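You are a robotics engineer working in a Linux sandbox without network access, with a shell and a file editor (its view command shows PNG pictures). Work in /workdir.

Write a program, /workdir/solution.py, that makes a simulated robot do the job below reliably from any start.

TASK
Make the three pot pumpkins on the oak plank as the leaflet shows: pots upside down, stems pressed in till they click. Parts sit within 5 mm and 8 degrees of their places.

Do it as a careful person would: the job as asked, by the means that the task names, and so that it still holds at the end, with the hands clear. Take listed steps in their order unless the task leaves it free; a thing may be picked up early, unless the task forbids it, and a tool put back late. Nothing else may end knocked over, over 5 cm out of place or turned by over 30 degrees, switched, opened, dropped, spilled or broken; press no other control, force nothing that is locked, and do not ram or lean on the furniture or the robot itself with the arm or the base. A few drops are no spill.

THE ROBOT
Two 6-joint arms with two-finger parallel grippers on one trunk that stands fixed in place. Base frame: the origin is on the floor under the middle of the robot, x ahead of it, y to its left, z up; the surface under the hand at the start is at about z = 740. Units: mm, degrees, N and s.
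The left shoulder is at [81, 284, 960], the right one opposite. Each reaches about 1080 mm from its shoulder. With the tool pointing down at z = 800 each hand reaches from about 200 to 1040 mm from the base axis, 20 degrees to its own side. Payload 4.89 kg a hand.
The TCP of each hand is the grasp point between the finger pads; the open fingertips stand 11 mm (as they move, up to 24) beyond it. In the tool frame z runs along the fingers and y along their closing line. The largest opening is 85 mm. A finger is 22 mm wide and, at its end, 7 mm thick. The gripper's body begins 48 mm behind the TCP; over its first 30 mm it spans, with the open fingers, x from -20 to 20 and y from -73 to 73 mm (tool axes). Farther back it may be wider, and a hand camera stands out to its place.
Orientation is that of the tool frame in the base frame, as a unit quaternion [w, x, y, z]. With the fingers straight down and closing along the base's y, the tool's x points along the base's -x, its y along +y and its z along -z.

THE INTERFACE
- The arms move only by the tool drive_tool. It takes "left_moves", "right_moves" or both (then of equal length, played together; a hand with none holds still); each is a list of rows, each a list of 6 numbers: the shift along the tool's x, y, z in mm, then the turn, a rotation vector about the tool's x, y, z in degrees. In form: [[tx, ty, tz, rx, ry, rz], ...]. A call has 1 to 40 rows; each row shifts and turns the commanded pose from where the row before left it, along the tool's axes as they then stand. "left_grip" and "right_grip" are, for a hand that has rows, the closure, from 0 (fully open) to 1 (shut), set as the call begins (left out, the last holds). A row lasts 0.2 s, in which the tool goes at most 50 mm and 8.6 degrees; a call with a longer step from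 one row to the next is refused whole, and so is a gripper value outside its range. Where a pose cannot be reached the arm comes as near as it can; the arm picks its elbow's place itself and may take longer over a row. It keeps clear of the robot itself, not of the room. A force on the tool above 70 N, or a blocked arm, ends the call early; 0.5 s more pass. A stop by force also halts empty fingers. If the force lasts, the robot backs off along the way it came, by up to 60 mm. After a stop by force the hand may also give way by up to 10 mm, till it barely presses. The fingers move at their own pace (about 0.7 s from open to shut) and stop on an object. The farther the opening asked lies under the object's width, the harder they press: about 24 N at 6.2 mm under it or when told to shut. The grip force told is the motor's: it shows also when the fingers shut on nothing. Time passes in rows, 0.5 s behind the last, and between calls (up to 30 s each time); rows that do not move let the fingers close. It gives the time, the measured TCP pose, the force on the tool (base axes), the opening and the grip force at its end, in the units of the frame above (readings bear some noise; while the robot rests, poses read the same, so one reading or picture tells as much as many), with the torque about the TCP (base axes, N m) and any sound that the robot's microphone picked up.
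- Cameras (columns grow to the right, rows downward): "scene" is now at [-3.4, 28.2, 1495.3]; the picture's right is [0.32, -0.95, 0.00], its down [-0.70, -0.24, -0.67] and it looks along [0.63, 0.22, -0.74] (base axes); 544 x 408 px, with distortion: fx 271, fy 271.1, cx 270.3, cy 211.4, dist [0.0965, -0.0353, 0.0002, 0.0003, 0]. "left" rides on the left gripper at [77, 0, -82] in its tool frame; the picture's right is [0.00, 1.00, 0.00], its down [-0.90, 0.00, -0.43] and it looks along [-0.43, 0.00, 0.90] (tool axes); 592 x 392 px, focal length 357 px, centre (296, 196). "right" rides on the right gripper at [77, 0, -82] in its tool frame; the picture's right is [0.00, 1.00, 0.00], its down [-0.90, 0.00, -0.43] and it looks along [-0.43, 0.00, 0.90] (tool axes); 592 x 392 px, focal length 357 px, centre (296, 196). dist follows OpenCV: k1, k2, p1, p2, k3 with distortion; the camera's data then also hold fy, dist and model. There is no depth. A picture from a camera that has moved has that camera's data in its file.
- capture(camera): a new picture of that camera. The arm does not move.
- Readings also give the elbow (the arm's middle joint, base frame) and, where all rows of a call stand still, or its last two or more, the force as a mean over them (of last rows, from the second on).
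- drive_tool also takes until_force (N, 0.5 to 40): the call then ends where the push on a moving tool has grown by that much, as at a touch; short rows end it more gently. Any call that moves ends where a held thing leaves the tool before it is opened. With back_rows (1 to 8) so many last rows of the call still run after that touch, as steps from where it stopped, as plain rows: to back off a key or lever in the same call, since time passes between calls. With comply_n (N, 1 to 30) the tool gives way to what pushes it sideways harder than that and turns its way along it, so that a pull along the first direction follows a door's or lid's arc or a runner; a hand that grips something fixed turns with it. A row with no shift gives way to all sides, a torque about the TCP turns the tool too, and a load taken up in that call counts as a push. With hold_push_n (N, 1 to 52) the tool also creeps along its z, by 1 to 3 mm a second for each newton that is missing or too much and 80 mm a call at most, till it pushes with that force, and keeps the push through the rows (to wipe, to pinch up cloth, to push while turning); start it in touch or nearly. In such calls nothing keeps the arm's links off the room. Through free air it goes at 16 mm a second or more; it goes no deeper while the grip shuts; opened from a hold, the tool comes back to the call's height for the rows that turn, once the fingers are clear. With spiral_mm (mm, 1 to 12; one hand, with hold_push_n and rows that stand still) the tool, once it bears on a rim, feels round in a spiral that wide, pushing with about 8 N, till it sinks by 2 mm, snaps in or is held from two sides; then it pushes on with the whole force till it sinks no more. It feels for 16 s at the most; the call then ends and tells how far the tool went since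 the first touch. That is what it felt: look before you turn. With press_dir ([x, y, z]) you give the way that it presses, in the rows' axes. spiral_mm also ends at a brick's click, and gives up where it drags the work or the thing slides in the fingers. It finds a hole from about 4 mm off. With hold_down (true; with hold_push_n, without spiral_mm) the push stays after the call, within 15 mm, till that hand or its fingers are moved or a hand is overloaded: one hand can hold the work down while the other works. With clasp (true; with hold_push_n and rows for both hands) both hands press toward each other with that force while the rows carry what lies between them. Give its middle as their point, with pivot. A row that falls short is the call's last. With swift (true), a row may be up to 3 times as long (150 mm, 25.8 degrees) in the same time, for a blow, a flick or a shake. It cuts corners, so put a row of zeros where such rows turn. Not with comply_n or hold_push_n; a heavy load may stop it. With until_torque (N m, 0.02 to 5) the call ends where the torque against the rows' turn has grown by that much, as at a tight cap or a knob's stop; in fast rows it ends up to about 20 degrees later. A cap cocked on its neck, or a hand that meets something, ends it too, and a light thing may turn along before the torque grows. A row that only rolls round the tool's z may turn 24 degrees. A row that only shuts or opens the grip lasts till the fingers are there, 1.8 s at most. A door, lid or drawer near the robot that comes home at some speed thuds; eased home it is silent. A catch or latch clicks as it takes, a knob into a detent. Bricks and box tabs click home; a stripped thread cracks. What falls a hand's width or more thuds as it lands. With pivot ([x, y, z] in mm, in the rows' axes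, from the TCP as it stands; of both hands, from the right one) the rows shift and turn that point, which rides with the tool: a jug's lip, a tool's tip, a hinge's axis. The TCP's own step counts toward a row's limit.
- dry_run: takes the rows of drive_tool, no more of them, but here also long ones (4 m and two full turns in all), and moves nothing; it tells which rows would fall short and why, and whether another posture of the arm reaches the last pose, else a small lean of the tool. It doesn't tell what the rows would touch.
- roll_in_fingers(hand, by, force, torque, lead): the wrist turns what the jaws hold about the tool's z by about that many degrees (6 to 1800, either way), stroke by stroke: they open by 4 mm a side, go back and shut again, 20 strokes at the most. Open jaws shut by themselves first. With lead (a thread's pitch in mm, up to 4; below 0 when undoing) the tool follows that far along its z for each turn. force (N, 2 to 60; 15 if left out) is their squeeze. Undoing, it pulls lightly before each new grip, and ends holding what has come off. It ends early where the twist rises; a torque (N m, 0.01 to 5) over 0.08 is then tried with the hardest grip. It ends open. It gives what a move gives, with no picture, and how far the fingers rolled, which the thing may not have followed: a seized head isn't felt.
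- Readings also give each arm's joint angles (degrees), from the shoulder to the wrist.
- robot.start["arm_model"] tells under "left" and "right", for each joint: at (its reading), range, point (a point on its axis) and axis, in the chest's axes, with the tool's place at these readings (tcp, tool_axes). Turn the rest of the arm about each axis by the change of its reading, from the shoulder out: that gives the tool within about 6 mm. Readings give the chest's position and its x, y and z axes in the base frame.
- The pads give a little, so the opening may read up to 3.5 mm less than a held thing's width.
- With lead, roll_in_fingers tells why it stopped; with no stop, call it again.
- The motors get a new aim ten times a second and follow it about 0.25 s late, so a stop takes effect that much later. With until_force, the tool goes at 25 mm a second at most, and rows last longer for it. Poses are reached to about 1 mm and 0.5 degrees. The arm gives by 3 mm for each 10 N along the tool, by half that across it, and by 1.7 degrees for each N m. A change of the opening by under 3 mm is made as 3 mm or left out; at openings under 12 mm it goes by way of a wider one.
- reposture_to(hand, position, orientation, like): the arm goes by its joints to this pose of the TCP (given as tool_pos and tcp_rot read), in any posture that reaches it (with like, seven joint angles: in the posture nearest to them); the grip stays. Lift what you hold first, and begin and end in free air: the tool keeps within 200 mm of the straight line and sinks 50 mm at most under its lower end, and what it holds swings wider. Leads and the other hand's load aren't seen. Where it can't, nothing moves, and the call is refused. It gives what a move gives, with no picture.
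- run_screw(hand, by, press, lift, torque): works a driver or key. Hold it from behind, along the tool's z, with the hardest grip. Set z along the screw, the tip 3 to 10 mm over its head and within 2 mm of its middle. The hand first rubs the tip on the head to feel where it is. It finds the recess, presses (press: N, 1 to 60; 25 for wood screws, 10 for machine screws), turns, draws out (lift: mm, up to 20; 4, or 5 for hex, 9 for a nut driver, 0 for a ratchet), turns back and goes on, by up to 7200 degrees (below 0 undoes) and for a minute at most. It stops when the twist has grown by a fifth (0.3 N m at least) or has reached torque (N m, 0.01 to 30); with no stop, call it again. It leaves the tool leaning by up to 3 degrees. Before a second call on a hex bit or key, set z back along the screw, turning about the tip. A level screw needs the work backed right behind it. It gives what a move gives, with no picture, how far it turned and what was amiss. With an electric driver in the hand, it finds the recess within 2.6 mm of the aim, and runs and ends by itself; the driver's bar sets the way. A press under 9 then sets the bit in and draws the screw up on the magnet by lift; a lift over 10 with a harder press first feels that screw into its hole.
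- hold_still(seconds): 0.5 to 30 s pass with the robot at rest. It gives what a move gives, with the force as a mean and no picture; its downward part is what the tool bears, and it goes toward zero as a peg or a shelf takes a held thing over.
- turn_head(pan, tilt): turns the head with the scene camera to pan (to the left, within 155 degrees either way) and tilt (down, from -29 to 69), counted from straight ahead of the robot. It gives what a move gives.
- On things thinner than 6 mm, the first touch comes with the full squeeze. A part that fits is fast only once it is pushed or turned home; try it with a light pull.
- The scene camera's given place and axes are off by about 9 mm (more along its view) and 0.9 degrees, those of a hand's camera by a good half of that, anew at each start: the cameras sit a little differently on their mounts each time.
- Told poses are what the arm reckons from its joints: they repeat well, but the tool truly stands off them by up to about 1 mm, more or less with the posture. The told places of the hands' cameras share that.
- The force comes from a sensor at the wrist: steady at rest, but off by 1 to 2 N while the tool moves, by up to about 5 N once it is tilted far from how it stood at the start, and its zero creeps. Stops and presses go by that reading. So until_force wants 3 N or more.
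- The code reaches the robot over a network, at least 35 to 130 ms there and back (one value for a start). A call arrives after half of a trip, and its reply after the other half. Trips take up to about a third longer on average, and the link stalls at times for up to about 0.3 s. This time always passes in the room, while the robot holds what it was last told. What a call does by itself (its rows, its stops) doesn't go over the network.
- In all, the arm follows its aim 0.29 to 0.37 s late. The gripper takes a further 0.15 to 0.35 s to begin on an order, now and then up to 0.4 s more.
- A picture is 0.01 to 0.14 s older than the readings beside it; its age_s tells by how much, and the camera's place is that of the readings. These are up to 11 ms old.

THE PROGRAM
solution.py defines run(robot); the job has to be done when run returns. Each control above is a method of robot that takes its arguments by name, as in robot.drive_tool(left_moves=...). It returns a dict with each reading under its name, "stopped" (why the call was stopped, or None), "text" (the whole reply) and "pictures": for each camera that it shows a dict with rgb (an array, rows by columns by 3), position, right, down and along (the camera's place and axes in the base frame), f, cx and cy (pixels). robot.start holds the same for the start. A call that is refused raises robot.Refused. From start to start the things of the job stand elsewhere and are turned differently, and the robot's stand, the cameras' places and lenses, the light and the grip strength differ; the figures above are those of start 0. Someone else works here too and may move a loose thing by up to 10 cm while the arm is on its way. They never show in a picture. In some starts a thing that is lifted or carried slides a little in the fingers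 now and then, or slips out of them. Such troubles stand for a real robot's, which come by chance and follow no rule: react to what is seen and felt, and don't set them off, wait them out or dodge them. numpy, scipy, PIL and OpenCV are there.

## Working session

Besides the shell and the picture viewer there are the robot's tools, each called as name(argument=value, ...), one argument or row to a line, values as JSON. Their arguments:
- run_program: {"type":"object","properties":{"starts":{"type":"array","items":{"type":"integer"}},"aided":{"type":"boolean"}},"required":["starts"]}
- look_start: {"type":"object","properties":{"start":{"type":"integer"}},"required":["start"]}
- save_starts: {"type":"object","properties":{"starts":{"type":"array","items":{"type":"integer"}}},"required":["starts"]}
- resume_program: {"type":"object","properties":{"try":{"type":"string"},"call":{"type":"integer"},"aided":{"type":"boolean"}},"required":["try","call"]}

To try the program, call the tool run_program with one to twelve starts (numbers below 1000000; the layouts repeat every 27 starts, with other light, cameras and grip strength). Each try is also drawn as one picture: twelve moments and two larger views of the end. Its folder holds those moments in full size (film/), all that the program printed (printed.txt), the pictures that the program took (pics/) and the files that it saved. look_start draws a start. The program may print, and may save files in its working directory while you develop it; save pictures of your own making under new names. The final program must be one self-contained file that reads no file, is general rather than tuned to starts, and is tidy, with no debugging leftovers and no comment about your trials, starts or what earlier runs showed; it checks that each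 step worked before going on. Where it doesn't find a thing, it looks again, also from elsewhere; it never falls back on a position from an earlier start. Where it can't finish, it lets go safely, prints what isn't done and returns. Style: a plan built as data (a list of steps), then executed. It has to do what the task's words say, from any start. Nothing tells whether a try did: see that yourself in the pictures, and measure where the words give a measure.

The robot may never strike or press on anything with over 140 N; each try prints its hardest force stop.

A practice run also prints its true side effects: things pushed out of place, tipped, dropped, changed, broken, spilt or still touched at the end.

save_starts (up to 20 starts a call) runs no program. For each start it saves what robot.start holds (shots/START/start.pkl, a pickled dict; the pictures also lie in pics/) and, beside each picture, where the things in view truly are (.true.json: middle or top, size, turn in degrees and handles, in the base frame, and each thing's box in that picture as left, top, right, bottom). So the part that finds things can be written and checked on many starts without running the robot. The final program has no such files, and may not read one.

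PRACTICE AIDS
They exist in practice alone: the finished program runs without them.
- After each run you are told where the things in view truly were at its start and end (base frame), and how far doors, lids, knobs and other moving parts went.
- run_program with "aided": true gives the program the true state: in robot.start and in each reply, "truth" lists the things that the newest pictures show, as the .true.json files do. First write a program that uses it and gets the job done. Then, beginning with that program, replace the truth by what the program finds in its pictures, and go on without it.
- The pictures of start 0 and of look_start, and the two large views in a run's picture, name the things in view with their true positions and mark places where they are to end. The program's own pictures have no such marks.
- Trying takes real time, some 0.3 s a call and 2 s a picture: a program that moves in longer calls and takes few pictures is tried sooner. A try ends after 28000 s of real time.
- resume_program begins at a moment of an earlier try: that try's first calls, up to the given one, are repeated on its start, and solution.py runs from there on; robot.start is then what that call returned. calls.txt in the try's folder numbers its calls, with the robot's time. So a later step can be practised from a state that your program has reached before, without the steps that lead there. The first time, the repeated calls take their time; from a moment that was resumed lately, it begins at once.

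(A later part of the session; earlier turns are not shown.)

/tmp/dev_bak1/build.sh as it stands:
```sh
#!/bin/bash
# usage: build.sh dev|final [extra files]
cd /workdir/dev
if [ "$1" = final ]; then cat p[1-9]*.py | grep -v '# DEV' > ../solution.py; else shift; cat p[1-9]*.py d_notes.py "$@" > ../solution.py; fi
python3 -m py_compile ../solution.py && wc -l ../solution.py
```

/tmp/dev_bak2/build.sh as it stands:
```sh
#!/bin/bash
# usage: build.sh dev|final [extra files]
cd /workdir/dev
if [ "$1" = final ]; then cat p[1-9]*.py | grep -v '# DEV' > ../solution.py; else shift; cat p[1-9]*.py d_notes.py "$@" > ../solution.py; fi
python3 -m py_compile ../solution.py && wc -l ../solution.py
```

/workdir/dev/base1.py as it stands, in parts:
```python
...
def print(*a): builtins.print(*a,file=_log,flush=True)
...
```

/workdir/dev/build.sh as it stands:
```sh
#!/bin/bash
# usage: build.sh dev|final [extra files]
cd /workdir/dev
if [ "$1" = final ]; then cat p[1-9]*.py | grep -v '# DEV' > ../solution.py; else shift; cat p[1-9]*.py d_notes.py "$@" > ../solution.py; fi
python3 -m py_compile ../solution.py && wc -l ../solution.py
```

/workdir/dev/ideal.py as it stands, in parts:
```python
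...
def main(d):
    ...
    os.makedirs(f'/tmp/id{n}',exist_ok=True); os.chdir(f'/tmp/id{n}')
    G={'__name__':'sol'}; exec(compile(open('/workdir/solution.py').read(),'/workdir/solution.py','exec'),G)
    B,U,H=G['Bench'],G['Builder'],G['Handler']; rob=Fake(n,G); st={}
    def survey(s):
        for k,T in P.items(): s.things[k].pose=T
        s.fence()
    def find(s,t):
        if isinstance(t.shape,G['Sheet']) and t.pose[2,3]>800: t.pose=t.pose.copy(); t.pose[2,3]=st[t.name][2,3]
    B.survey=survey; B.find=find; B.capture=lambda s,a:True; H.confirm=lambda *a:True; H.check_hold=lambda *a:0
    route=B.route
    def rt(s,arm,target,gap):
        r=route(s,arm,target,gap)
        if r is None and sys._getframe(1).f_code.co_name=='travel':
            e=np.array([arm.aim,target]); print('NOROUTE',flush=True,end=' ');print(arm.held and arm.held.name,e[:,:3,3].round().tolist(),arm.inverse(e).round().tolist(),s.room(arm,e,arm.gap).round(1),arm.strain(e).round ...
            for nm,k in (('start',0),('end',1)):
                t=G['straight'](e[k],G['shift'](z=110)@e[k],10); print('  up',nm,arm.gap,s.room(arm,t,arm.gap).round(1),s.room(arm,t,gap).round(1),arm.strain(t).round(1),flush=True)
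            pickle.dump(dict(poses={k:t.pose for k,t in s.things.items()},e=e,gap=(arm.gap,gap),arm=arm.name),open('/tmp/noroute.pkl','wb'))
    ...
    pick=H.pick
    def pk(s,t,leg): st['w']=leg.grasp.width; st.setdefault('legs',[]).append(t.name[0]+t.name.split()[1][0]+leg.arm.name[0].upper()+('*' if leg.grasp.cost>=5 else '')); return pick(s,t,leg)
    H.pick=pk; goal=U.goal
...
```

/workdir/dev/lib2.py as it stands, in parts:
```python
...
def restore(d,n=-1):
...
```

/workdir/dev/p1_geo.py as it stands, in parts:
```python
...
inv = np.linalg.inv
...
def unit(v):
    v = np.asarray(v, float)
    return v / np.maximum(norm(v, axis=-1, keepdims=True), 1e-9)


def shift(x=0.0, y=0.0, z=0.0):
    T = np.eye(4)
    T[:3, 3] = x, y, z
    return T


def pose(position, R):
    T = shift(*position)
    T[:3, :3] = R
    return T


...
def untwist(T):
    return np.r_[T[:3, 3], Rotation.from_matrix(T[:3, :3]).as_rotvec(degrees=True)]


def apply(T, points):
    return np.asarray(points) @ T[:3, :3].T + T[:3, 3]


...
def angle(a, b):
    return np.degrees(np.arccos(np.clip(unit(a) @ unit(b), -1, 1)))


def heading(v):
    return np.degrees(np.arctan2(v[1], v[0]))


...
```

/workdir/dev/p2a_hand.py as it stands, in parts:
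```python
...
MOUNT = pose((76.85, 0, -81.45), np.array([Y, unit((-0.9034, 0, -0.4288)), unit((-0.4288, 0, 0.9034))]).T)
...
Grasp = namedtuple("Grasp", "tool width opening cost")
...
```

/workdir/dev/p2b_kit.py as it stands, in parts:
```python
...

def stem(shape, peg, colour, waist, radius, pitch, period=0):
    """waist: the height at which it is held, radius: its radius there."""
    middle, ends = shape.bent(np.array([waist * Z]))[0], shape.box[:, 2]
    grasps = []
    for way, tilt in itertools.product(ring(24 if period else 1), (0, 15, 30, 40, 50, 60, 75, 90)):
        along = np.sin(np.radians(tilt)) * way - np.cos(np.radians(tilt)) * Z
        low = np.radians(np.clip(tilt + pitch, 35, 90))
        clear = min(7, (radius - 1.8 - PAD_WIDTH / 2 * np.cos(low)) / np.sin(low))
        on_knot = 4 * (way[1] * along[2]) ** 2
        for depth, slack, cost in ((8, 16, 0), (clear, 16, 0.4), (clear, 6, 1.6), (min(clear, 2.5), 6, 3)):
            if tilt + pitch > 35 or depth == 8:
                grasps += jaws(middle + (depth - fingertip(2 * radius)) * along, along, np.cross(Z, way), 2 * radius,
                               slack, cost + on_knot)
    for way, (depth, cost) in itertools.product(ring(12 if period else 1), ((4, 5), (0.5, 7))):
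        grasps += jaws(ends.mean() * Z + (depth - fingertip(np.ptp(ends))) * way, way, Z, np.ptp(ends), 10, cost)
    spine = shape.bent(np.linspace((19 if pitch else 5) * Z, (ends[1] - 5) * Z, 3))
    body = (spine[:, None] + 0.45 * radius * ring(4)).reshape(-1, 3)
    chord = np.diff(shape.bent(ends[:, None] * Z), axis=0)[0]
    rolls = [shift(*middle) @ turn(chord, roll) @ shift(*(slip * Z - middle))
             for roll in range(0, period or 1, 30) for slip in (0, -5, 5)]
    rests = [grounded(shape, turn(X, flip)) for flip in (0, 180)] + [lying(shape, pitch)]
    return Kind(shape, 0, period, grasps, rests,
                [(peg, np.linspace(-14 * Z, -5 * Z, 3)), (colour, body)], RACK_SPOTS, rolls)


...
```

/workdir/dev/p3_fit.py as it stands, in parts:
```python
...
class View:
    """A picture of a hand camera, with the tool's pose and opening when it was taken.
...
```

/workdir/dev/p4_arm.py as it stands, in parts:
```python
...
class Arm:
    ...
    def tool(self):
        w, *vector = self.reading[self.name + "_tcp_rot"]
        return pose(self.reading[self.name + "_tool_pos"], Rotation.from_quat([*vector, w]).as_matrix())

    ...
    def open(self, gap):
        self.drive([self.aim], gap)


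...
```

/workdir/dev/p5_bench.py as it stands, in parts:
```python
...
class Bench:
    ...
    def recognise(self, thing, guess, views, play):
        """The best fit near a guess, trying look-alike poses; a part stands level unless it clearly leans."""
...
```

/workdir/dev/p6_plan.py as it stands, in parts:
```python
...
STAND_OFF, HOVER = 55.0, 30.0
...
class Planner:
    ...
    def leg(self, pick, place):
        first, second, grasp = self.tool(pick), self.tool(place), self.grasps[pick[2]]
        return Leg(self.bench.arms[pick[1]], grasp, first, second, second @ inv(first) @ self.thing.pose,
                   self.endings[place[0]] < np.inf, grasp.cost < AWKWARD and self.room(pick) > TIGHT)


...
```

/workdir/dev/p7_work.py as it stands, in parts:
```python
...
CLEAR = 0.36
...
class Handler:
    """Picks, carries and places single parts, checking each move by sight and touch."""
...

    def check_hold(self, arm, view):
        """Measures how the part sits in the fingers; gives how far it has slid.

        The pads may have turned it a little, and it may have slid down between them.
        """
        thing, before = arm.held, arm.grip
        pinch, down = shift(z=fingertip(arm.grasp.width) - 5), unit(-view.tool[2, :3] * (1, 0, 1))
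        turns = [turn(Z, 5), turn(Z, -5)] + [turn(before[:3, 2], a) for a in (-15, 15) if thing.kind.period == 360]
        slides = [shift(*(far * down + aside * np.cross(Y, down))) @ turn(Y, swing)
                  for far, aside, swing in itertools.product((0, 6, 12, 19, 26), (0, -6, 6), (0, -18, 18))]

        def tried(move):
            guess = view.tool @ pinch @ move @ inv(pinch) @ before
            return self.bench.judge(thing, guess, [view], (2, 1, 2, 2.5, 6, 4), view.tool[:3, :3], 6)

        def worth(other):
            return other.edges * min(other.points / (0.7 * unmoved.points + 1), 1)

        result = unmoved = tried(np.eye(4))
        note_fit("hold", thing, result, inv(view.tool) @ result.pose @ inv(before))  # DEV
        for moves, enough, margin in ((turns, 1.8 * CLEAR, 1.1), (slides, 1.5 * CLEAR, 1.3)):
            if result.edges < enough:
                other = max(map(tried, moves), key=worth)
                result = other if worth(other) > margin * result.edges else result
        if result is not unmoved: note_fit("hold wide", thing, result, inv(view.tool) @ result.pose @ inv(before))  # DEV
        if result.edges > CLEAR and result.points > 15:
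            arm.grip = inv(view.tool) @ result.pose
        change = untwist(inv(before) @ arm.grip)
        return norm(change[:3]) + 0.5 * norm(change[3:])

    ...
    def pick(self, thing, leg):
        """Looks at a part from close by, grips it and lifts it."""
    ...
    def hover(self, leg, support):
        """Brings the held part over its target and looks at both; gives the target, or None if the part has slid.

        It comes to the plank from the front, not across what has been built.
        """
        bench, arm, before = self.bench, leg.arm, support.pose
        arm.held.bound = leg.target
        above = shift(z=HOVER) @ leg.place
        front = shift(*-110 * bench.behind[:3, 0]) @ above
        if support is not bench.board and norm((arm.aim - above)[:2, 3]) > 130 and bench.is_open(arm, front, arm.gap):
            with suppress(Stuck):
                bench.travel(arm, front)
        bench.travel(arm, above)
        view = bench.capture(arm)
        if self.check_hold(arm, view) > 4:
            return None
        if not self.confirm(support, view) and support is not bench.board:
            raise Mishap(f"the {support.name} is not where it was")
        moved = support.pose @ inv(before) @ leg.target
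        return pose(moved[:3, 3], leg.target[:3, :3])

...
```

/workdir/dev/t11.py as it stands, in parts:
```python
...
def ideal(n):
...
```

View /tmp/b.png

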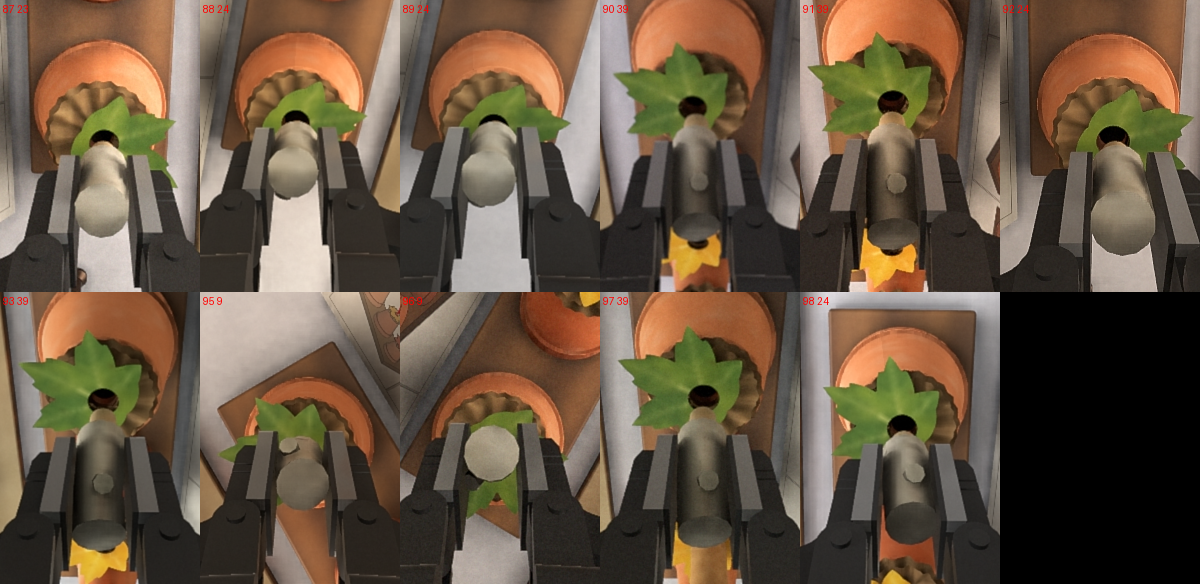

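```bash
cd /workdir && dev/build.sh dev
```

```text
1847 ../solution.py
```

run_program(
  starts=[109],
  aided=true,
)

```text
start 109: the program ran to its end; ended at 1382 s after 559 calls; force stops 0; side effects: none; picture: runs/024_start109/film.png
truly, at the start (base frame, mm): oak display plank middle [998.0, 230.0, 752.0], turned -90.0 degrees; large pumpkin pot middle [830.0, 572.0, 790.0], turned -90.0 degrees; burlap collar middle [779.0, 153.0, 761.0], turned -90.0 degrees; green maple leaf middle [876.0, 152.0, 766.0], turned -90.0 degrees; middle pumpkin pot middle [829.0, 462.0, 784.0], turned -90.0 degrees; burlap collar middle [778.0, 63.0, 761.0], turned -90.0 degrees; yellow maple leaf middle [875.0, 62.0, 766.0], turned -90.0 degrees; little pumpkin pot middle [828.0, 366.0, 778.0], turned -90.0 degrees; burlap collar middle [778.0, -27.0, 761.0], turned -90.0 degrees; red maple leaf middle [874.0, -28.0, 766.0], turned -90.0 degrees; birch twig stem middle [907.0, -89.0, 758.0], turned -153.0 degrees; cork stem middle [762.0, -224.0, 751.0], turned -112.0 degrees; green knob stem middle [843.0, -237.0, 752.0], turned -104.0 degrees; pumpkin parts board middle [827.0, 238.0, 755.0], turned -90.0 degrees
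truly, at the end (base frame, mm): oak display plank middle [998.0, 230.0, 752.0], turned -90.0 degrees; large pumpkin pot middle [998.0, 329.0, 799.0], turned -163.0 degrees; burlap collar middle [998.0, 329.0, 844.0], turned -93.0 degrees; green maple leaf middle [985.0, 336.0, 851.0], turned 59.0 degrees; middle pumpkin pot middle [999.0, 217.0, 793.0], turned -105.0 degrees; burlap collar middle [999.0, 217.0, 832.0], turned -94.0 degrees; yellow maple leaf middle [985.0, 212.0, 839.0], turned 110.0 degrees; little pumpkin pot middle [1000.0, 123.0, 787.0], turned -87.0 degrees; burlap collar middle [999.0, 124.0, 820.0], turned -91.0 degrees; red maple leaf middle [986.0, 127.0, 827.0], turned 74.0 degrees; birch twig stem middle [998.0, 328.0, 863.0], turned -91.0 degrees; cork stem middle [999.0, 217.0, 848.0], turned 132.0 degrees; green knob stem middle [1000.0, 123.0, 834.0], turned -122.0 degrees
truly, parts that move: glue gun trigger turns from 0 (shut) to 18 (open) degrees: -0 at the start, -0 to -0 on the way, -0 at the end
The three pumpkins are made.
```

```bash
cd /workdir && grep -E "birch" runs/024_start109/log.txt | tail -14 | cut -c1-220; cat dev/t35.py | head -30; cat dev/fake.py | head -50
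```

```text
plan birch stem 1093 4 [(0, 'L', 1092, np.float64(2.6), 0.0, -1.2, 53), (5, 'L', 1092, np.float64(2.6), 1.2, 4.1, 39), (5, 'L', 97, np.float64(0.7), 0.4, 6.6, 30), (325, 'L', 97, np.float64(0.7), 0.5, 6.2, 30)]
hold birch stem m=0.26 e=0.74 n=98 at [ 765.  -112.4  811.6] tilt 1 yaw -30 ERR [1.  1.6 0.6] true tilt 0 yaw -30.0 change [ 0.7 -0.1 -0.8 -0.4 -1.   0.1]
lowered birch stem 1.5 [0. 0. 0.]
measure birch stem m=0.60 e=0.62 n=458 at [ 766.1 -113.4  782.9] tilt 0 yaw -30 ERR [ 1.1  0.6 -0.1] true tilt 0 yaw -30.0
sits? birch stem [ 441.1 -234.1  -78.1] 0.1 60.2
plan birch stem 1092 2 [(0, 'L', 97, np.float64(0.7), 0.4, 7.2, 30), (325, 'L', 97, np.float64(0.7), 0.5, 6.2, 30)]
confirm birch stem m=0.63 e=0.64 n=121 at [ 766.4 -113.4  782.7] tilt 0 yaw -30 ERR [ 1.4  0.6 -0.3] true tilt 0 yaw -30.0
hold birch stem m=0.41 e=0.70 n=60 at [ 767.9 -113.8  813.6] tilt 1 yaw -30 ERR [1.9 0.2 0.6] true tilt 1 yaw -30.0 change [ 0.1 -0.6 -0.6 -0.4  1.4 -0.2]
plan birch stem 1093 2 [(0, 'L', 1092, np.float64(0.7), 0.0, 6.8, 29), (325, 'L', 1092, np.float64(0.7), 0.4, 6.1, 29)]
hold birch stem m=0.42 e=0.78 n=55 at [998.  327.6 890.2] tilt 1 yaw -89 ERR [ 1.  -0.4  0.2] true tilt 1 yaw -90.0 change [-0.1 -0.4  0.2 -0.2 -0.6 -0.8]
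lowered birch stem 3.3 [0. 0. 0.]
pressed birch stem True [-3.7 -3.2 17.5] 1.3
measure birch stem m=0.61 e=0.63 n=433 at [998.5 327.9 862.8] tilt 0 yaw -90 ERR [ 0.5 -0.1 -0.2] true tilt 0 yaw -91.0
sits? birch stem [-0.3  0.3  2.2] 0.0 0.4
# colours of the parts in logged survey views, with a fresh cast
exec(open('dev/lib2.py').read())
import sys
def note(*a): pass
def castof(d,h):
    for f in sorted(glob.glob(d+'/v*.pkl')):
        o=pickle.load(open(f,'rb'))
        if o['arm']==h: a=DA(h); a.tool=np.eye(4); View(o['picture'],a); return a.cast
for d in sys.argv[1:]:
    L=open(d+'/log.txt').read(); n=int(re.findall(r'\n  v(\d+)',L[:L.index('stock board')])[-1])
    b,arm,v=restore(d,n+1); V,arms=loadrun(d,range(2,n+1))
    for h in arms: arms[h].correction=twist(np.array(re.search(r'calibrated %s \[(.*?)\]'%h,L)[1].split(),float))
    V=list(V.values())
    for t in b.things.values():
        if t.kind.grasps: t.pose=None
    b.take_stock.__func__; b.find=lambda t: print('MISSING',t.name)
    out=[]
    def note_fit(w,t,r): out.append(f"{t.name[:3]}{t.name.split()[-1][0]} {r.merit:.2f}/{r.edges:.2f}")
    b.take_stock(V); print(d,' '.join(out),flush=True)
    for t in b.things.values():
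        if 'stem' in t.name and t.pose is not None:
            print('  ',t.name,t.middle.round(1),[round(agreement(t.kind,t.pose,[v]),2) for v in V[-8:]])
import pickle,json,sys,os,numpy as np
class Fake:
    class Refused(Exception): pass
    def __init__(s,n,G):
        s.G=G; s.start=pickle.load(open(f'/workdir/shots/{n}/start.pkl','rb')); s.o=dict(s.start); s.o['text']=''; s.o['stopped']=None
        s.start['truth']=json.load(open(f'/workdir/shots/{n}/pics/000_scene.true.json'))['things']
        s.T={h:G['Arm'](s,h).tool for h in ('left','right')}
    def drive_tool(s,**k):
        G=s.G; o=s.o=dict(s.o)
        for h in ('left','right'):
            rows=k.get(h+'_moves')
            if rows:
                assert len(rows)<=40
                for r in rows:
                    assert np.linalg.norm(r[:3])<=50 and np.linalg.norm(r[3:])<=8.6,r
                    s.T[h]=s.T[h]@G['twist'](np.array(r))
                q=G['Rotation'].from_matrix(s.T[h][:3,:3]).as_quat(); o[h+'_tool_pos']=s.T[h][:3,3].tolist(); o[h+'_tcp_rot']=[q[3],*q[:3]]; o['clock']=round(o['clock']+.2*len(rows)+.6,1)
                if h+'_grip' in k: o[h+'_finger_gap']=85*(1-k[h+'_grip'])
        return o
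    def capture(s,camera):
        C=s.T[camera]@s.G['MOUNT']; p=dict(s.start['pictures'][camera]); p.update(position=C[:3,3],right=C[:3,0],down=C[:3,1],along=C[:3,2])
        return dict(pictures={camera:p})
if __name__=='__main__':
    os.makedirs('/tmp/fk',exist_ok=True); os.chdir('/tmp/fk')
    for n in sys.argv[1:]:
        G={'__name__':'sol'}; exec(compile(open('/workdir/solution.py').read(),'/workdir/solution.py','exec'),G); G['run'](Fake(int(n),G)); print(open('log.txt').read()[-400:])
```

```bash
cd /workdir && cat dev/lib2.py; cat > dev/t41.py <<'E'
exec(open('dev/lib2.py').read())
import json
from PIL import Image
d='runs/024_start109'
def note(*a): print(*a)
def note_fit(w,t,r,change=None): print(w,t.name,f"m={r.merit:.2f} e={r.edges:.2f} n={r.points}",r.pose[:3,3].round(1),'tilt',round(angle(r.pose[:3,2],Z),1),'yaw',round(heading(r.pose[:,0]),1),'' if change is None else untwist(change).round(1))
fs=sorted(glob.glob(d+'/v*.pkl'))
n=[i for i,f in enumerate(fs) if pickle.load(open(f,'rb'))['held']=='birch stem'][-2]
b,arm,v=restore(d,n)
mount=inv(v.tool)@v.told; grip0=arm.grip
def load(k,gap):
    p=json.load(open(f'runs/023_start109/pics/{k}_left.json')); p['rgb']=np.array(Image.open(f'runs/023_start109/pics/{k}_left.png').convert('RGB'))
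    w=View(p,arm); w.tool=w.told@inv(mount); w.gap=gap; return w
t=b.things['birch stem']; arm.held=None
V=[load(k,85) for k in (570,572,574,576)]
r=b.recognise(t,t.pose,V,3); note_fit('rack',t,r); t.pose=r.pose
arm.held=t; H=Handler(b)
w=load(586,17); arm.grip=inv(shift(z=-HOVER)@w.tool)@t.pose; print(untwist(inv(grip0)@arm.grip).round(1))
arm.grasp=Grasp(None,17.5,33,0)
for k in (586,590,592):
    w=load(k,17); arm.tool=w.tool; print(k,H.check_hold(arm,w))
E
python3 dev/t41.py
```

```text
import glob,os
PARTS_=sorted(os.path.basename(f)[:-3] for f in glob.glob('/workdir/dev/p[1-9]*.py')); exec(open('/workdir/dev/lib.py').read())
def note(*a): print(*a)
TN={'oak display plank':'plank','pumpkin parts board':'board','large pumpkin pot':'large pot','middle pumpkin pot':'middle pot','little pumpkin pot':'little pot','green maple leaf':'green leaf','yellow maple leaf':'yellow leaf','red maple leaf':'red leaf','birch twig stem':'birch stem','cork stem':'cork stem','green knob stem':'knob stem'}
class DA:
    def __init__(s,name): s.name=name; s.correction=np.eye(4); s.gap=85; s.held=None; s.cast=None
import re
@lru_cache(maxsize=None)
def logpos(d):
    out={}; last={}
    for l in open(d+'/log.txt'):
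        m=re.match(r'  d\d+ t=\S+ (\w) n=\d+ to \[(.*?)\] err \[(.*?)\]',l)
        if m: last[m[1]]=np.array(m[2].split(),float)+np.array(m[3].split(),float)
        m=re.match(r'  v(\d+) ',l)
        if m: out[int(m[1])]=dict(last)
    return out
def toolof(d,n,o):
    if 'tool' in o: return o['tool']
    p=o['picture']; T=pose(p['position'],Rotation.from_matrix(np.array([p[k] for k in ('right','down','along')]).T).as_matrix())@inv(MOUNT)
    q=logpos(d).get(n,{}).get(o['arm'][0])
    if q is not None: T[:3,3]=q
    return T
@lru_cache(maxsize=None)
def castof(d,h):
    for f in sorted(glob.glob(d+'/v*.pkl')):
        o=pickle.load(open(f,'rb'))
        if o['arm']==h:
            if 'cast' in o: return o['cast']
            a=DA(h); a.tool=np.eye(4); View(o['picture'],a); return a.cast
def loadrun(d,sel=None):
    arms={h:DA(h) for h in ('left','right')}; V={}
    for h in arms: arms[h].cast=castof(d,h)
    for f in sorted(glob.glob(d+'/v*.pkl')):
        n=int(f[-7:-4])
        if sel is not None and n not in sel: continue
        o=pickle.load(open(f,'rb')); a=arms[o['arm']]; a.gap=o['gap']; a.correction=o['correction']; a.tool=toolof(d,n,o); v=View(o['picture'],a); v.o=o; v.n=n; V[n]=v
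    if os.path.exists(d+'/he.pkl'):
        for h,c in pickle.load(open(d+'/he.pkl','rb')).items(): arms[h].correction=c
    return (list(V.values()) if sel is None else V),arms
def truth(V):
    out={}
    for v in V:
        for t in v.o['truth'] or []:
            if t['name'] in TN: out[TN[t['name']]]=t
    return out
SURV=sorted(glob.glob('/workdir/runs/010_*'))
def restore(d,n=-1):
    f=sorted(glob.glob(d+'/v*.pkl'))[n]; o=pickle.load(open(f,'rb')); st=int(d.split('start')[1])
    class R: start=pickle.load(open(f'shots/{st%27}/start.pkl','rb'))
    b=Bench(R)
    for k,T in o['poses'].items(): b.things[k].pose=T
    if b.plank.pose is not None: b.fence()
    for a in b.arms: a.aim=a.home; a.cast=castof(d,a.name)
    arm=b.arms[o['arm']=='right']; arm.correction=o['correction']; arm.reading=dict(arm.reading); arm.reading[arm.name+'_finger_gap']=o['gap']
    T=toolof(d,int(f[-7:-4]),o); arm.aim=T
    q=Rotation.from_matrix(T[:3,:3]).as_quat(); arm.reading[arm.name+'_tool_pos']=T[:3,3]; arm.reading[arm.name+'_tcp_rot']=[q[3],*q[:3]]
    v=View(o['picture'],arm); v.o=o
    if o['held']: arm.held=b.things[o['held']]; arm.grip=o['grip']; arm.grasp=Grasp(inv(arm.grip),o['gap']+1,min(o['gap']+17,85),0)
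    return b,arm,v
rack birch stem m=0.60 e=0.62 n=459 [ 765.5 -112.8  771. ] tilt 0.0 yaw -33.5 
[ 0.4 -0.8  1.8  0.2 -0.6  0.6]Traceback (most recent call last):
  File "/workdir/dev/t41.py", line 21, in <module>
    w=load(k,17); arm.tool=w.tool; print(k,H.check_hold(arm,w))
                  ^^^^^^^^
AttributeError: property 'tool' of 'Arm' object has no setter
```

```bash
cd /workdir && sed -i 's/arm.tool=w.tool; print/settool(arm,w.tool); print/' dev/t41.py && cat >> dev/lib2.py <<'E'
def settool(arm,T):
    q=Rotation.from_matrix(T[:3,:3]).as_quat(); arm.reading[arm.name+'_tool_pos']=T[:3,3]; arm.reading[arm.name+'_tcp_rot']=[q[3],*q[:3]]; arm.aim=T
E
python3 dev/t41.py
```

```text
rack birch stem m=0.60 e=0.62 n=459 [ 765.5 -112.8  771. ] tilt 0.0 yaw -33.5 
[ 0.4 -0.8  1.8  0.2 -0.6  0.6]
hold birch stem m=0.38 e=0.72 n=54 [ 765.8 -112.3  801.4] tilt 1.6 yaw -34.5 [ 0.5 -1.5 -0.1 -1.8 -0.2  0.1]
586 1.5989549651685322
hold birch stem m=0.34 e=0.62 n=55 [997.5 329.  880.9] tilt 3.2 yaw -90.2 [ 1.4 -0.5  0.6 -0.5 -2.3 -0.6]
hold wide birch stem m=0.38 e=0.76 n=51 [998.2 328.8 880.7] tilt 3.4 yaw -103.6 [ 1.6 -3.2  1.1 -7.7 -1.6 10.7]
590 7.659877760065464
hold birch stem m=0.33 e=0.76 n=44 [997.5 327.8 879.8] tilt 0.5 yaw -89.9 [ 0.1  0.1 -0.3  0.1 -0.5 -0.4]
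592 0.7658103740985087
```

```bash
cd /workdir && for s in 92 96; do echo == $s; grep -n -B7 -A3 "slipped" runs/019_start$s/log.txt | cut -c1-250; done; grep -l "slipped" runs/*/log.txt | wc -l;  grep -B2 "slipped" runs/0[01]*/log.txt | grep -E "left the tool|slipped" | cut -c1-260 | tail -50
```

```text
== 92
670-  d434 t=1102.7 l n=14 to [ 598.4 -165.7  766. ] err [ 0.5  0.  -0.6] F [-1.2, -2.2, 1.2] gap 36.9 0.0 {'force': 6}  
671-  d435 t=1104.3 l n=1 to [ 598.4 -165.7  766. ] err [ 0.5  0.1 -0.6] F [-1.0, -2.0, 1.4] gap 21.7 24.6 {'_grip': 1.0}  
672-  d436 t=1106.0 l n=5 to [ 598.4 -165.7  796. ] err [ 0.2  0.4 -0.9] F [-1.0, -2.2, 0.8] gap 21.7 25.0 {}  
673-  v142 call 437 real 1949
674-hold cork stem m=0.52 e=0.58 n=115 at [ 610.  -189.5  781.8] tilt 93 yaw -64 change [-0.5 -0.7 -0.8 -0.1  1.7  0.2]
675-plan cork stem 47 2 [(0, 'L', 46, np.float64(0.4), 0.0, 0.7, 49), (256, 'L', 46, np.float64(0.4), 1.4, 7.5, 42)]
676-  d438 t=1111.2 l n=27 to [775.5 121.2 902. ] err [ -83.9 -185.   -64.9] F [-1.2, -2.8, 0.8] gap 0.0 20.3 {} stopped in row 11 (left hand): the held thing left the tool; the commanded pose is now the 
677:mishap in hand: the cork stem slipped out of the fingers
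678:mishap: the cork stem slipped out of the fingers
679-  d439 t=1115.6 l n=18 to [668.7 -24.9 980.6] err [ 0.1 -0.1  0.7] F [-0.2, -0.3, -0.1] gap 85.1 0.1 {'_grip': 0.0}  
680-  v143 call 440 real 1967
681-  d441 t=1120.0 l n=17 to [ 668.7 -144.   980.6] err [-1.   0.  -0.9] F [0.1, 0.4, 0.2] gap 85.1 0.1 {'_grip': 0.0}  
== 96
454-  d280 t=704.4 l n=14 to [ 738.  -201.1  787.7] err [ 0.1  0.7 -0.4] F [0.4, -0.7, 0.1] gap 73.2 0.0 {'force': 6}  
455-  d281 t=706.6 l n=1 to [ 738.  -201.1  787.7] err [ 0.1  0.7 -0.3] F [0.4, -0.7, 0.3] gap 55.2 37.0 {'_grip': 1.0}  
456-  d282 t=708.6 l n=6 to [ 738.  -201.1  817.7] err [0.  0.8 0.2] F [0.2, -0.1, -0.8] gap 55.2 36.4 {}  
457-  v92 call 283 real 1510
458-hold green leaf m=0.64 e=0.73 n=126 at [ 752.1 -200.4  803.3] tilt 1 yaw 90 change [-0.2  0.3  0.8  0.1  1.5  0.3]
459-plan green leaf 185 2 [(0, 'L', 184, 0, 0.0, 8.1, 19), (145, 'L', 184, 0, 0.1, 4.7, 19)]
460-  d284 t=714.8 l n=40 to [858.7 117.6 872.4] err [ -32.2 -142.1  -24. ] F [0.0, -0.7, -0.3] gap 0.0 23.5 {} stopped in row 23 (left hand): the held thing left the tool; the commanded pose is now the 
461:mishap in hand: the green leaf slipped out of the fingers
462:mishap: the green leaf slipped out of the fingers
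463-  d285 t=716.8 l n=6 to [792.   40.4 980.6] err [0.1 0.6 0.3] F [0.3, -0.9, -0.5] gap 85.2 0.1 {'_grip': 0.0}  
464-  v93 call 286 real 1518
465-  d287 t=720.8 l n=16 to [749.  -96.6 965. ] err [ 0.4 -0.8 -0.4] F [0.5, 0.1, -0.2] gap 85.2 0.1 {'_grip': 0.0}  
--
701-  v143 call 444 real 1894
702-confirm birch stem m=0.58 e=0.61 n=140 at [ 878.  -297.8  749.6] tilt 89 yaw 16
703-  d445 t=1076.8 r n=1 to [ 864.7 -255.5  817.1] err [-0.   0.8  0.2] F [-0.2, 1.7, -0.7] gap 32.8 0.0 {'_grip': 0.61}  
704-  d446 t=1077.7 r n=1 to [ 864.7 -255.5  817.1] err [-0.   0.7  0.2] F [-0.1, 1.7, -0.6] gap 32.8 0.1 {'_grip': 0.61}  
705-  d447 t=1081.5 r n=14 to [ 872.2 -279.9  770.7] err [0.4 0.1 0.1] F [-0.8, 1.7, 0.1] gap 32.8 0.1 {'force': 6}  
706-  d448 t=1083.0 r n=1 to [ 872.2 -279.9  770.7] err [0.4 0.2 0.2] F [-1.0, 1.7, -0.5] gap 16.8 36.5 {'_grip': 1.0}  
707-  d449 t=1084.7 r n=5 to [ 872.2 -279.9  800.7] err [0.1 0.8 0. ] F [0.2, 1.1, -0.8] gap 0.0 29.0 {} stopped in row 5 (right hand): the held thing left the tool; the commanded pose is now the 
708:mishap: the birch stem slipped out of the fingers
709-  d450 t=1087.5 r n=10 to [ 876.4 -298.9  846.5] err [-0.1 -0.   0.1] F [-0.1, 1.3, 0.2] gap 85.2 0.0 {'_grip': 0.0}  
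710-  v144 call 451 real 1905
711-  d452 t=1091.1 r n=14 to [ 878.  -298.9  846.5] err [-0.1  0.4 -0.4] F [-0.9, 0.3, 0.6] gap 85.2 0.0 {'_grip': 0.0}  
--
814-  d527 t=1287.0 l n=14 to [710.3 -55.  768.6] err [-0.3 -0.2 -0.3] F [0.5, -0.5, 0.5] gap 37.6 0.0 {'force': 6}  
815-  d528 t=1288.5 l n=1 to [710.3 -55.  768.6] err [-0.4 -0.3 -0.3] F [0.6, -0.8, 0.8] gap 21.6 36.9 {'_grip': 1.0}  
816-  d529 t=1290.3 l n=5 to [710.3 -55.  798.6] err [-0.5  0.7  0.2] F [0.0, -0.5, -0.3] gap 21.6 36.7 {}  
817-  v169 call 530 real 2209
818-hold cork stem m=0.35 e=0.68 n=74 at [700.  -68.7 782. ] tilt 90 yaw 69 change [ 0.3 -0.  -1.5 -0.1  0.7 -0.4]
819-plan cork stem 47 2 [(0, 'L', 46, np.float64(0.4), 0.0, 0.5, 31), (256, 'L', 46, np.float64(0.4), 1.8, 3.3, 59)]
820-  d531 t=1295.8 l n=40 to [871.2 103.2 883.4] err [ -88.2 -118.7  -58.9] F [-0.1, -1.0, -0.6] gap 0.0 29.6 {} stopped in row 13 (left hand): the held thing left the tool; the commanded pose is now the 
821:mishap in hand: the cork stem slipped out of the fingers
822:mishap: the cork stem slipped out of the fingers
823-  d532 t=1297.8 l n=6 to [753.6  28.9 980.6] err [-0.   0.1  0.4] F [0.0, -0.5, -0.1] gap 85.2 0.1 {'_grip': 0.0}  ['heard: thud']
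824-  v170 call 533 real 2223
825-  d534 t=1302.0 l n=17 to [753.6 -90.2 980.6] err [ 0.5 -0.1 -1. ] F [0.2, -0.3, 0.2] gap 85.2 0.1 {'_grip': 0.0}  
18
runs/018_start80/log.txt:mishap: the green leaf slipped out of the fingers
runs/018_start80/log.txt:mishap in hand: the cork stem slipped out of the fingers
runs/018_start80/log.txt:mishap: the cork stem slipped out of the fingers
runs/018_start81/log.txt:mishap in hand: the large pot slipped out of the fingers
runs/018_start81/log.txt:mishap: the large pot slipped out of the fingers
runs/018_start82/log.txt:mishap in hand: the little pot slipped out of the fingers
runs/018_start82/log.txt:mishap: the little pot slipped out of the fingers
runs/018_start83/log.txt:mishap in hand: the little pot slipped out of the fingers
runs/018_start83/log.txt:mishap: the little pot slipped out of the fingers
runs/018_start83/log.txt:mishap in hand: the third collar slipped out of the fingers
runs/018_start83/log.txt:mishap: the third collar slipped out of the fingers
runs/018_start83/log.txt:mishap in hand: the yellow leaf slipped out of the fingers
runs/018_start83/log.txt:mishap: the yellow leaf slipped out of the fingers
runs/018_start83/log.txt:mishap in hand: the cork stem slipped out of the fingers
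runs/018_start83/log.txt:mishap: the cork stem slipped out of the fingers
runs/018_start84/log.txt:mishap in hand: the middle pot slipped out of the fingers
runs/018_start84/log.txt:mishap: the middle pot slipped out of the fingers
runs/018_start84/log.txt:mishap in hand: the first collar slipped out of the fingers
runs/018_start84/log.txt:mishap: the first collar slipped out of the fingers
runs/018_start84/log.txt:mishap in hand: the green leaf slipped out of the fingers
runs/018_start84/log.txt:mishap: the green leaf slipped out of the fingers
runs/018_start84/log.txt:mishap in hand: the cork stem slipped out of the fingers
runs/018_start84/log.txt:mishap: the cork stem slipped out of the fingers
runs/018_start85/log.txt:mishap in hand: the middle pot slipped out of the fingers
runs/018_start85/log.txt:mishap: the middle pot slipped out of the fingers
runs/018_start85/log.txt:mishap in hand: the third collar slipped out of the fingers
runs/018_start85/log.txt:mishap: the third collar slipped out of the fingers
runs/018_start85/log.txt:mishap in hand: the yellow leaf slipped out of the fingers
runs/018_start85/log.txt:mishap: the yellow leaf slipped out of the fingers
runs/018_start85/log.txt:mishap in hand: the knob stem slipped out of the fingers
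runs/018_start85/log.txt:mishap: the knob stem slipped out of the fingers
runs/018_start86/log.txt:mishap in hand: the middle pot slipped out of the fingers
runs/018_start86/log.txt:mishap: the middle pot slipped out of the fingers
runs/018_start86/log.txt:mishap in hand: the first collar slipped out of the fingers
runs/018_start86/log.txt:mishap: the first collar slipped out of the fingers
runs/018_start86/log.txt:mishap in hand: the red leaf slipped out of the fingers
runs/018_start86/log.txt:mishap: the red leaf slipped out of the fingers
runs/018_start86/log.txt:mishap in hand: the cork stem slipped out of the fingers
runs/018_start86/log.txt:mishap: the cork stem slipped out of the fingers
runs/019_start92/log.txt-  d438 t=1111.2 l n=27 to [775.5 121.2 902. ] err [ -83.9 -185.   -64.9] F [-1.2, -2.8, 0.8] gap 0.0 20.3 {} stopped in row 11 (left hand): the held thing left the tool; the commanded pose is now the 
runs/019_start92/log.txt:mishap in hand: the cork stem slipped out of the fingers
runs/019_start92/log.txt:mishap: the cork stem slipped out of the fingers
runs/019_start96/log.txt-  d284 t=714.8 l n=40 to [858.7 117.6 872.4] err [ -32.2 -142.1  -24. ] F [0.0, -0.7, -0.3] gap 0.0 23.5 {} stopped in row 23 (left hand): the held thing left the tool; the commanded pose is now the 
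runs/019_start96/log.txt:mishap in hand: the green leaf slipped out of the fingers
runs/019_start96/log.txt:mishap: the green leaf slipped out of the fingers
runs/019_start96/log.txt-  d449 t=1084.7 r n=5 to [ 872.2 -279.9  800.7] err [0.1 0.8 0. ] F [0.2, 1.1, -0.8] gap 0.0 29.0 {} stopped in row 5 (right hand): the held thing left the tool; the commanded pose is now the 
runs/019_start96/log.txt:mishap: the birch stem slipped out of the fingers
runs/019_start96/log.txt-  d531 t=1295.8 l n=40 to [871.2 103.2 883.4] err [ -88.2 -118.7  -58.9] F [-0.1, -1.0, -0.6] gap 0.0 29.6 {} stopped in row 13 (left hand): the held thing left the tool; the commanded pose is now the 
runs/019_start96/log.txt:mishap in hand: the cork stem slipped out of the fingers
runs/019_start96/log.txt:mishap: the cork stem slipped out of the fingers
```

```bash
cd /workdir && cp -r dev /tmp/dev_v1 && python3 - <<'E'
import re
p='dev/p2b_kit.py'; s=open(p).read()
old='''def stem(shape, peg, colour, waist, radius, pitch, period=0):
'''
new='''def blindness(grasp, middle, period):
    """The cost of a grasp in which the camera sees a stem end-on or, if its turn matters, not its knot at -x."""
    eye = unit(apply(grasp.tool, MOUNT[:3, 3]) - middle)
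    return 5 * max(1 - angle(eye, Z) / 20, 0) + (0.8 if period and eye[0] > -0.1 else 0)


def stem(shape, peg, colour, waist, radius, pitch, period=0):
'''
assert old in s; s=s.replace(old,new)
old='''                               slack, cost + on_knot)
'''
new='''                               slack, cost + on_knot)
    grasps = [grasp._replace(cost=grasp.cost + blindness(grasp, middle, period)) for grasp in grasps]
'''
assert old in s; s=s.replace(old,new)
open(p,'w').write(s)
p='dev/p7_work.py'; s=open(p).read()
old='''    def check_hold(self, arm, view):
        """Measures how the part sits in the fingers; gives how far it has slid.

        The pads may have turned it a little, and it may have slid down between them.
        """
'''
new='''    def check_hold(self, arm, view, may_turn=True):
        """Measures how the part sits in the fingers; gives how far it has slid.

        It may have slid down between the pads, and with may_turn they may have turned it a little.
        """
'''
assert old in s; s=s.replace(old,new)
old='''        for moves, enough, margin in ((turns, 1.8 * CLEAR, 1.1), (slides, 1.5 * CLEAR, 1.3)):
'''
new='''        for moves, enough, margin in [(turns, 1.8 * CLEAR, 1.1)] * may_turn + [(slides, 1.5 * CLEAR, 1.3)]:
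'''
assert old in s; s=s.replace(old,new)
old='''        if self.check_hold(arm, view) > 4:
'''
new='''        if self.check_hold(arm, view, may_turn=not arm.held.has_peg) > 4:
'''
assert old in s; s=s.replace(old,new)
open(p,'w').write(s)
s=open('dev/ideal.py').read()
s=s.replace("H.check_hold=lambda *a:0","H.check_hold=lambda *a,**k:0")
s=s.replace("return pick(s,t,leg)","_=t.has_peg and st['legs'].append('(%.0f,%s,t%.0f,c%.1f)'%(G['angle'](G['apply'](leg.grasp.tool,G['MOUNT'][:3,3])-19*G['Z'],G['Z']),'K' if G['apply'](leg.grasp.tool,G['MOUNT'][:3,3])[0]<-10 else '-',G['angle'](leg.grasp.tool[:3,2],-G['Z']),leg.grasp.cost)); return pick(s,t,leg)")
open('dev/ideal.py','w').write(s)
E
dev/build.sh dev && export OMP_NUM_THREADS=1 && (python3 dev/ideal.py runs/019_start95 runs/019_start96 runs/024_start109 runs/019_start87 runs/019_start88 > /tmp/i1.txt 2>&1 & python3 dev/ideal.py runs/019_start89 runs/019_start90 runs/019_start92 runs/019_start97 runs/019_start98 > /tmp/i2.txt 2>&1; wait); cat /tmp/i1.txt /tmp/i2.txt
```

```text
1854 ../solution.py
The three pumpkins are made.
14 97 s sim 516.6 lpL lpL mpL mpL lpL lpL fcL scL tcL glL ylL rlR rlL bsR (38,K,t75,c0.4) bsL (23,K,t15,c0.9) ksL (21,K,t60,c0.4) csR* (95,K,t90,c7.0) csL (23,K,t60,c0.4)
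The three pumpkins are made.
15 86 s sim 585.6 lpL lpL mpL mpL lpL lpR fcL scL tcL glR glL ylR ylL rlR rlL bsR (24,K,t60,c0.9) bsL (68,K,t30,c0.7) ksR (21,K,t60,c0.0) csL (23,K,t60,c0.4)
The three pumpkins are made.
1 80 s sim 507.8 lpL lpL mpL mpL lpL lpL fcL scL tcL glL ylL ylL rlR rlL bsL (75,K,t40,c2.6) bsL (68,K,t30,c0.7) csL (23,K,t60,c0.4) ksR (21,K,t60,c0.4)
The three pumpkins are made.
6 111 s sim 465.0 lpL lpL mpR mpL lpL lpL fcL scL tcR glL ylL rlR ksR (76,K,t40,c0.0) bsR (38,-,t75,c1.4) bsL (53,K,t15,c0.0) csL (87,K,t50,c1.6)
The three pumpkins are made.
7 71 s sim 446.0 lpL lpL mpL mpL lpL lpL fcL scL tcL glL ylL rlL bsL (24,K,t60,c2.1) bsL (53,K,t15,c0.2) csR (98,K,t60,c0.4) ksR (21,K,t60,c0.0)
The three pumpkins are made.
8 90 s sim 519.8 lpL lpL mpL mpL lpL lpL fcL scL tcL glL ylL rlL bsR (24,K,t60,c0.5) bsL (53,K,t15,c0.2) csR (38,K,t75,c0.4) csL (23,-,t15,c0.0) ksL (50,K,t90,c0.0) ksL (21,K,t60,c0.4)
The three pumpkins are made.
9 87 s sim 436.0 lpL lpL mpL mpL lpL lpL fcL scL tcL glL ylL rlL bsR (24,K,t60,c0.5) bsL (38,K,t0,c0.0) csR (23,K,t60,c0.4) ksR (21,K,t60,c0.0)
The three pumpkins are made.
11 91 s sim 461.2 lpL lpL mpL mpL lpL lpL fcL scL tcL glL ylL rlR bsR (38,K,t75,c0.6) bsL (53,K,t15,c0.0) csL (77,K,t40,c0.4) ksR (21,K,t60,c0.0)
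The three pumpkins are made.
16 114 s sim 483.4 lpL lpL mpL mpL lpL lpL fcL scL tcR glL ylL rlL csL (23,K,t60,c0.4) ksR (37,K,t75,c3.0) ksR (21,K,t60,c0.0) bsR (38,-,t75,c1.5) bsL (38,K,t0,c0.0)
The three pumpkins are made.
17 98 s sim 484.8 lpL lpR mpR mpL lpL lpL fcL scL tcR glL ylL rlR bsR (86,K,t50,c1.9) bsL (23,K,t15,c0.0) ksR (21,K,t60,c0.0) csR (23,K,t60,c0.4)
```

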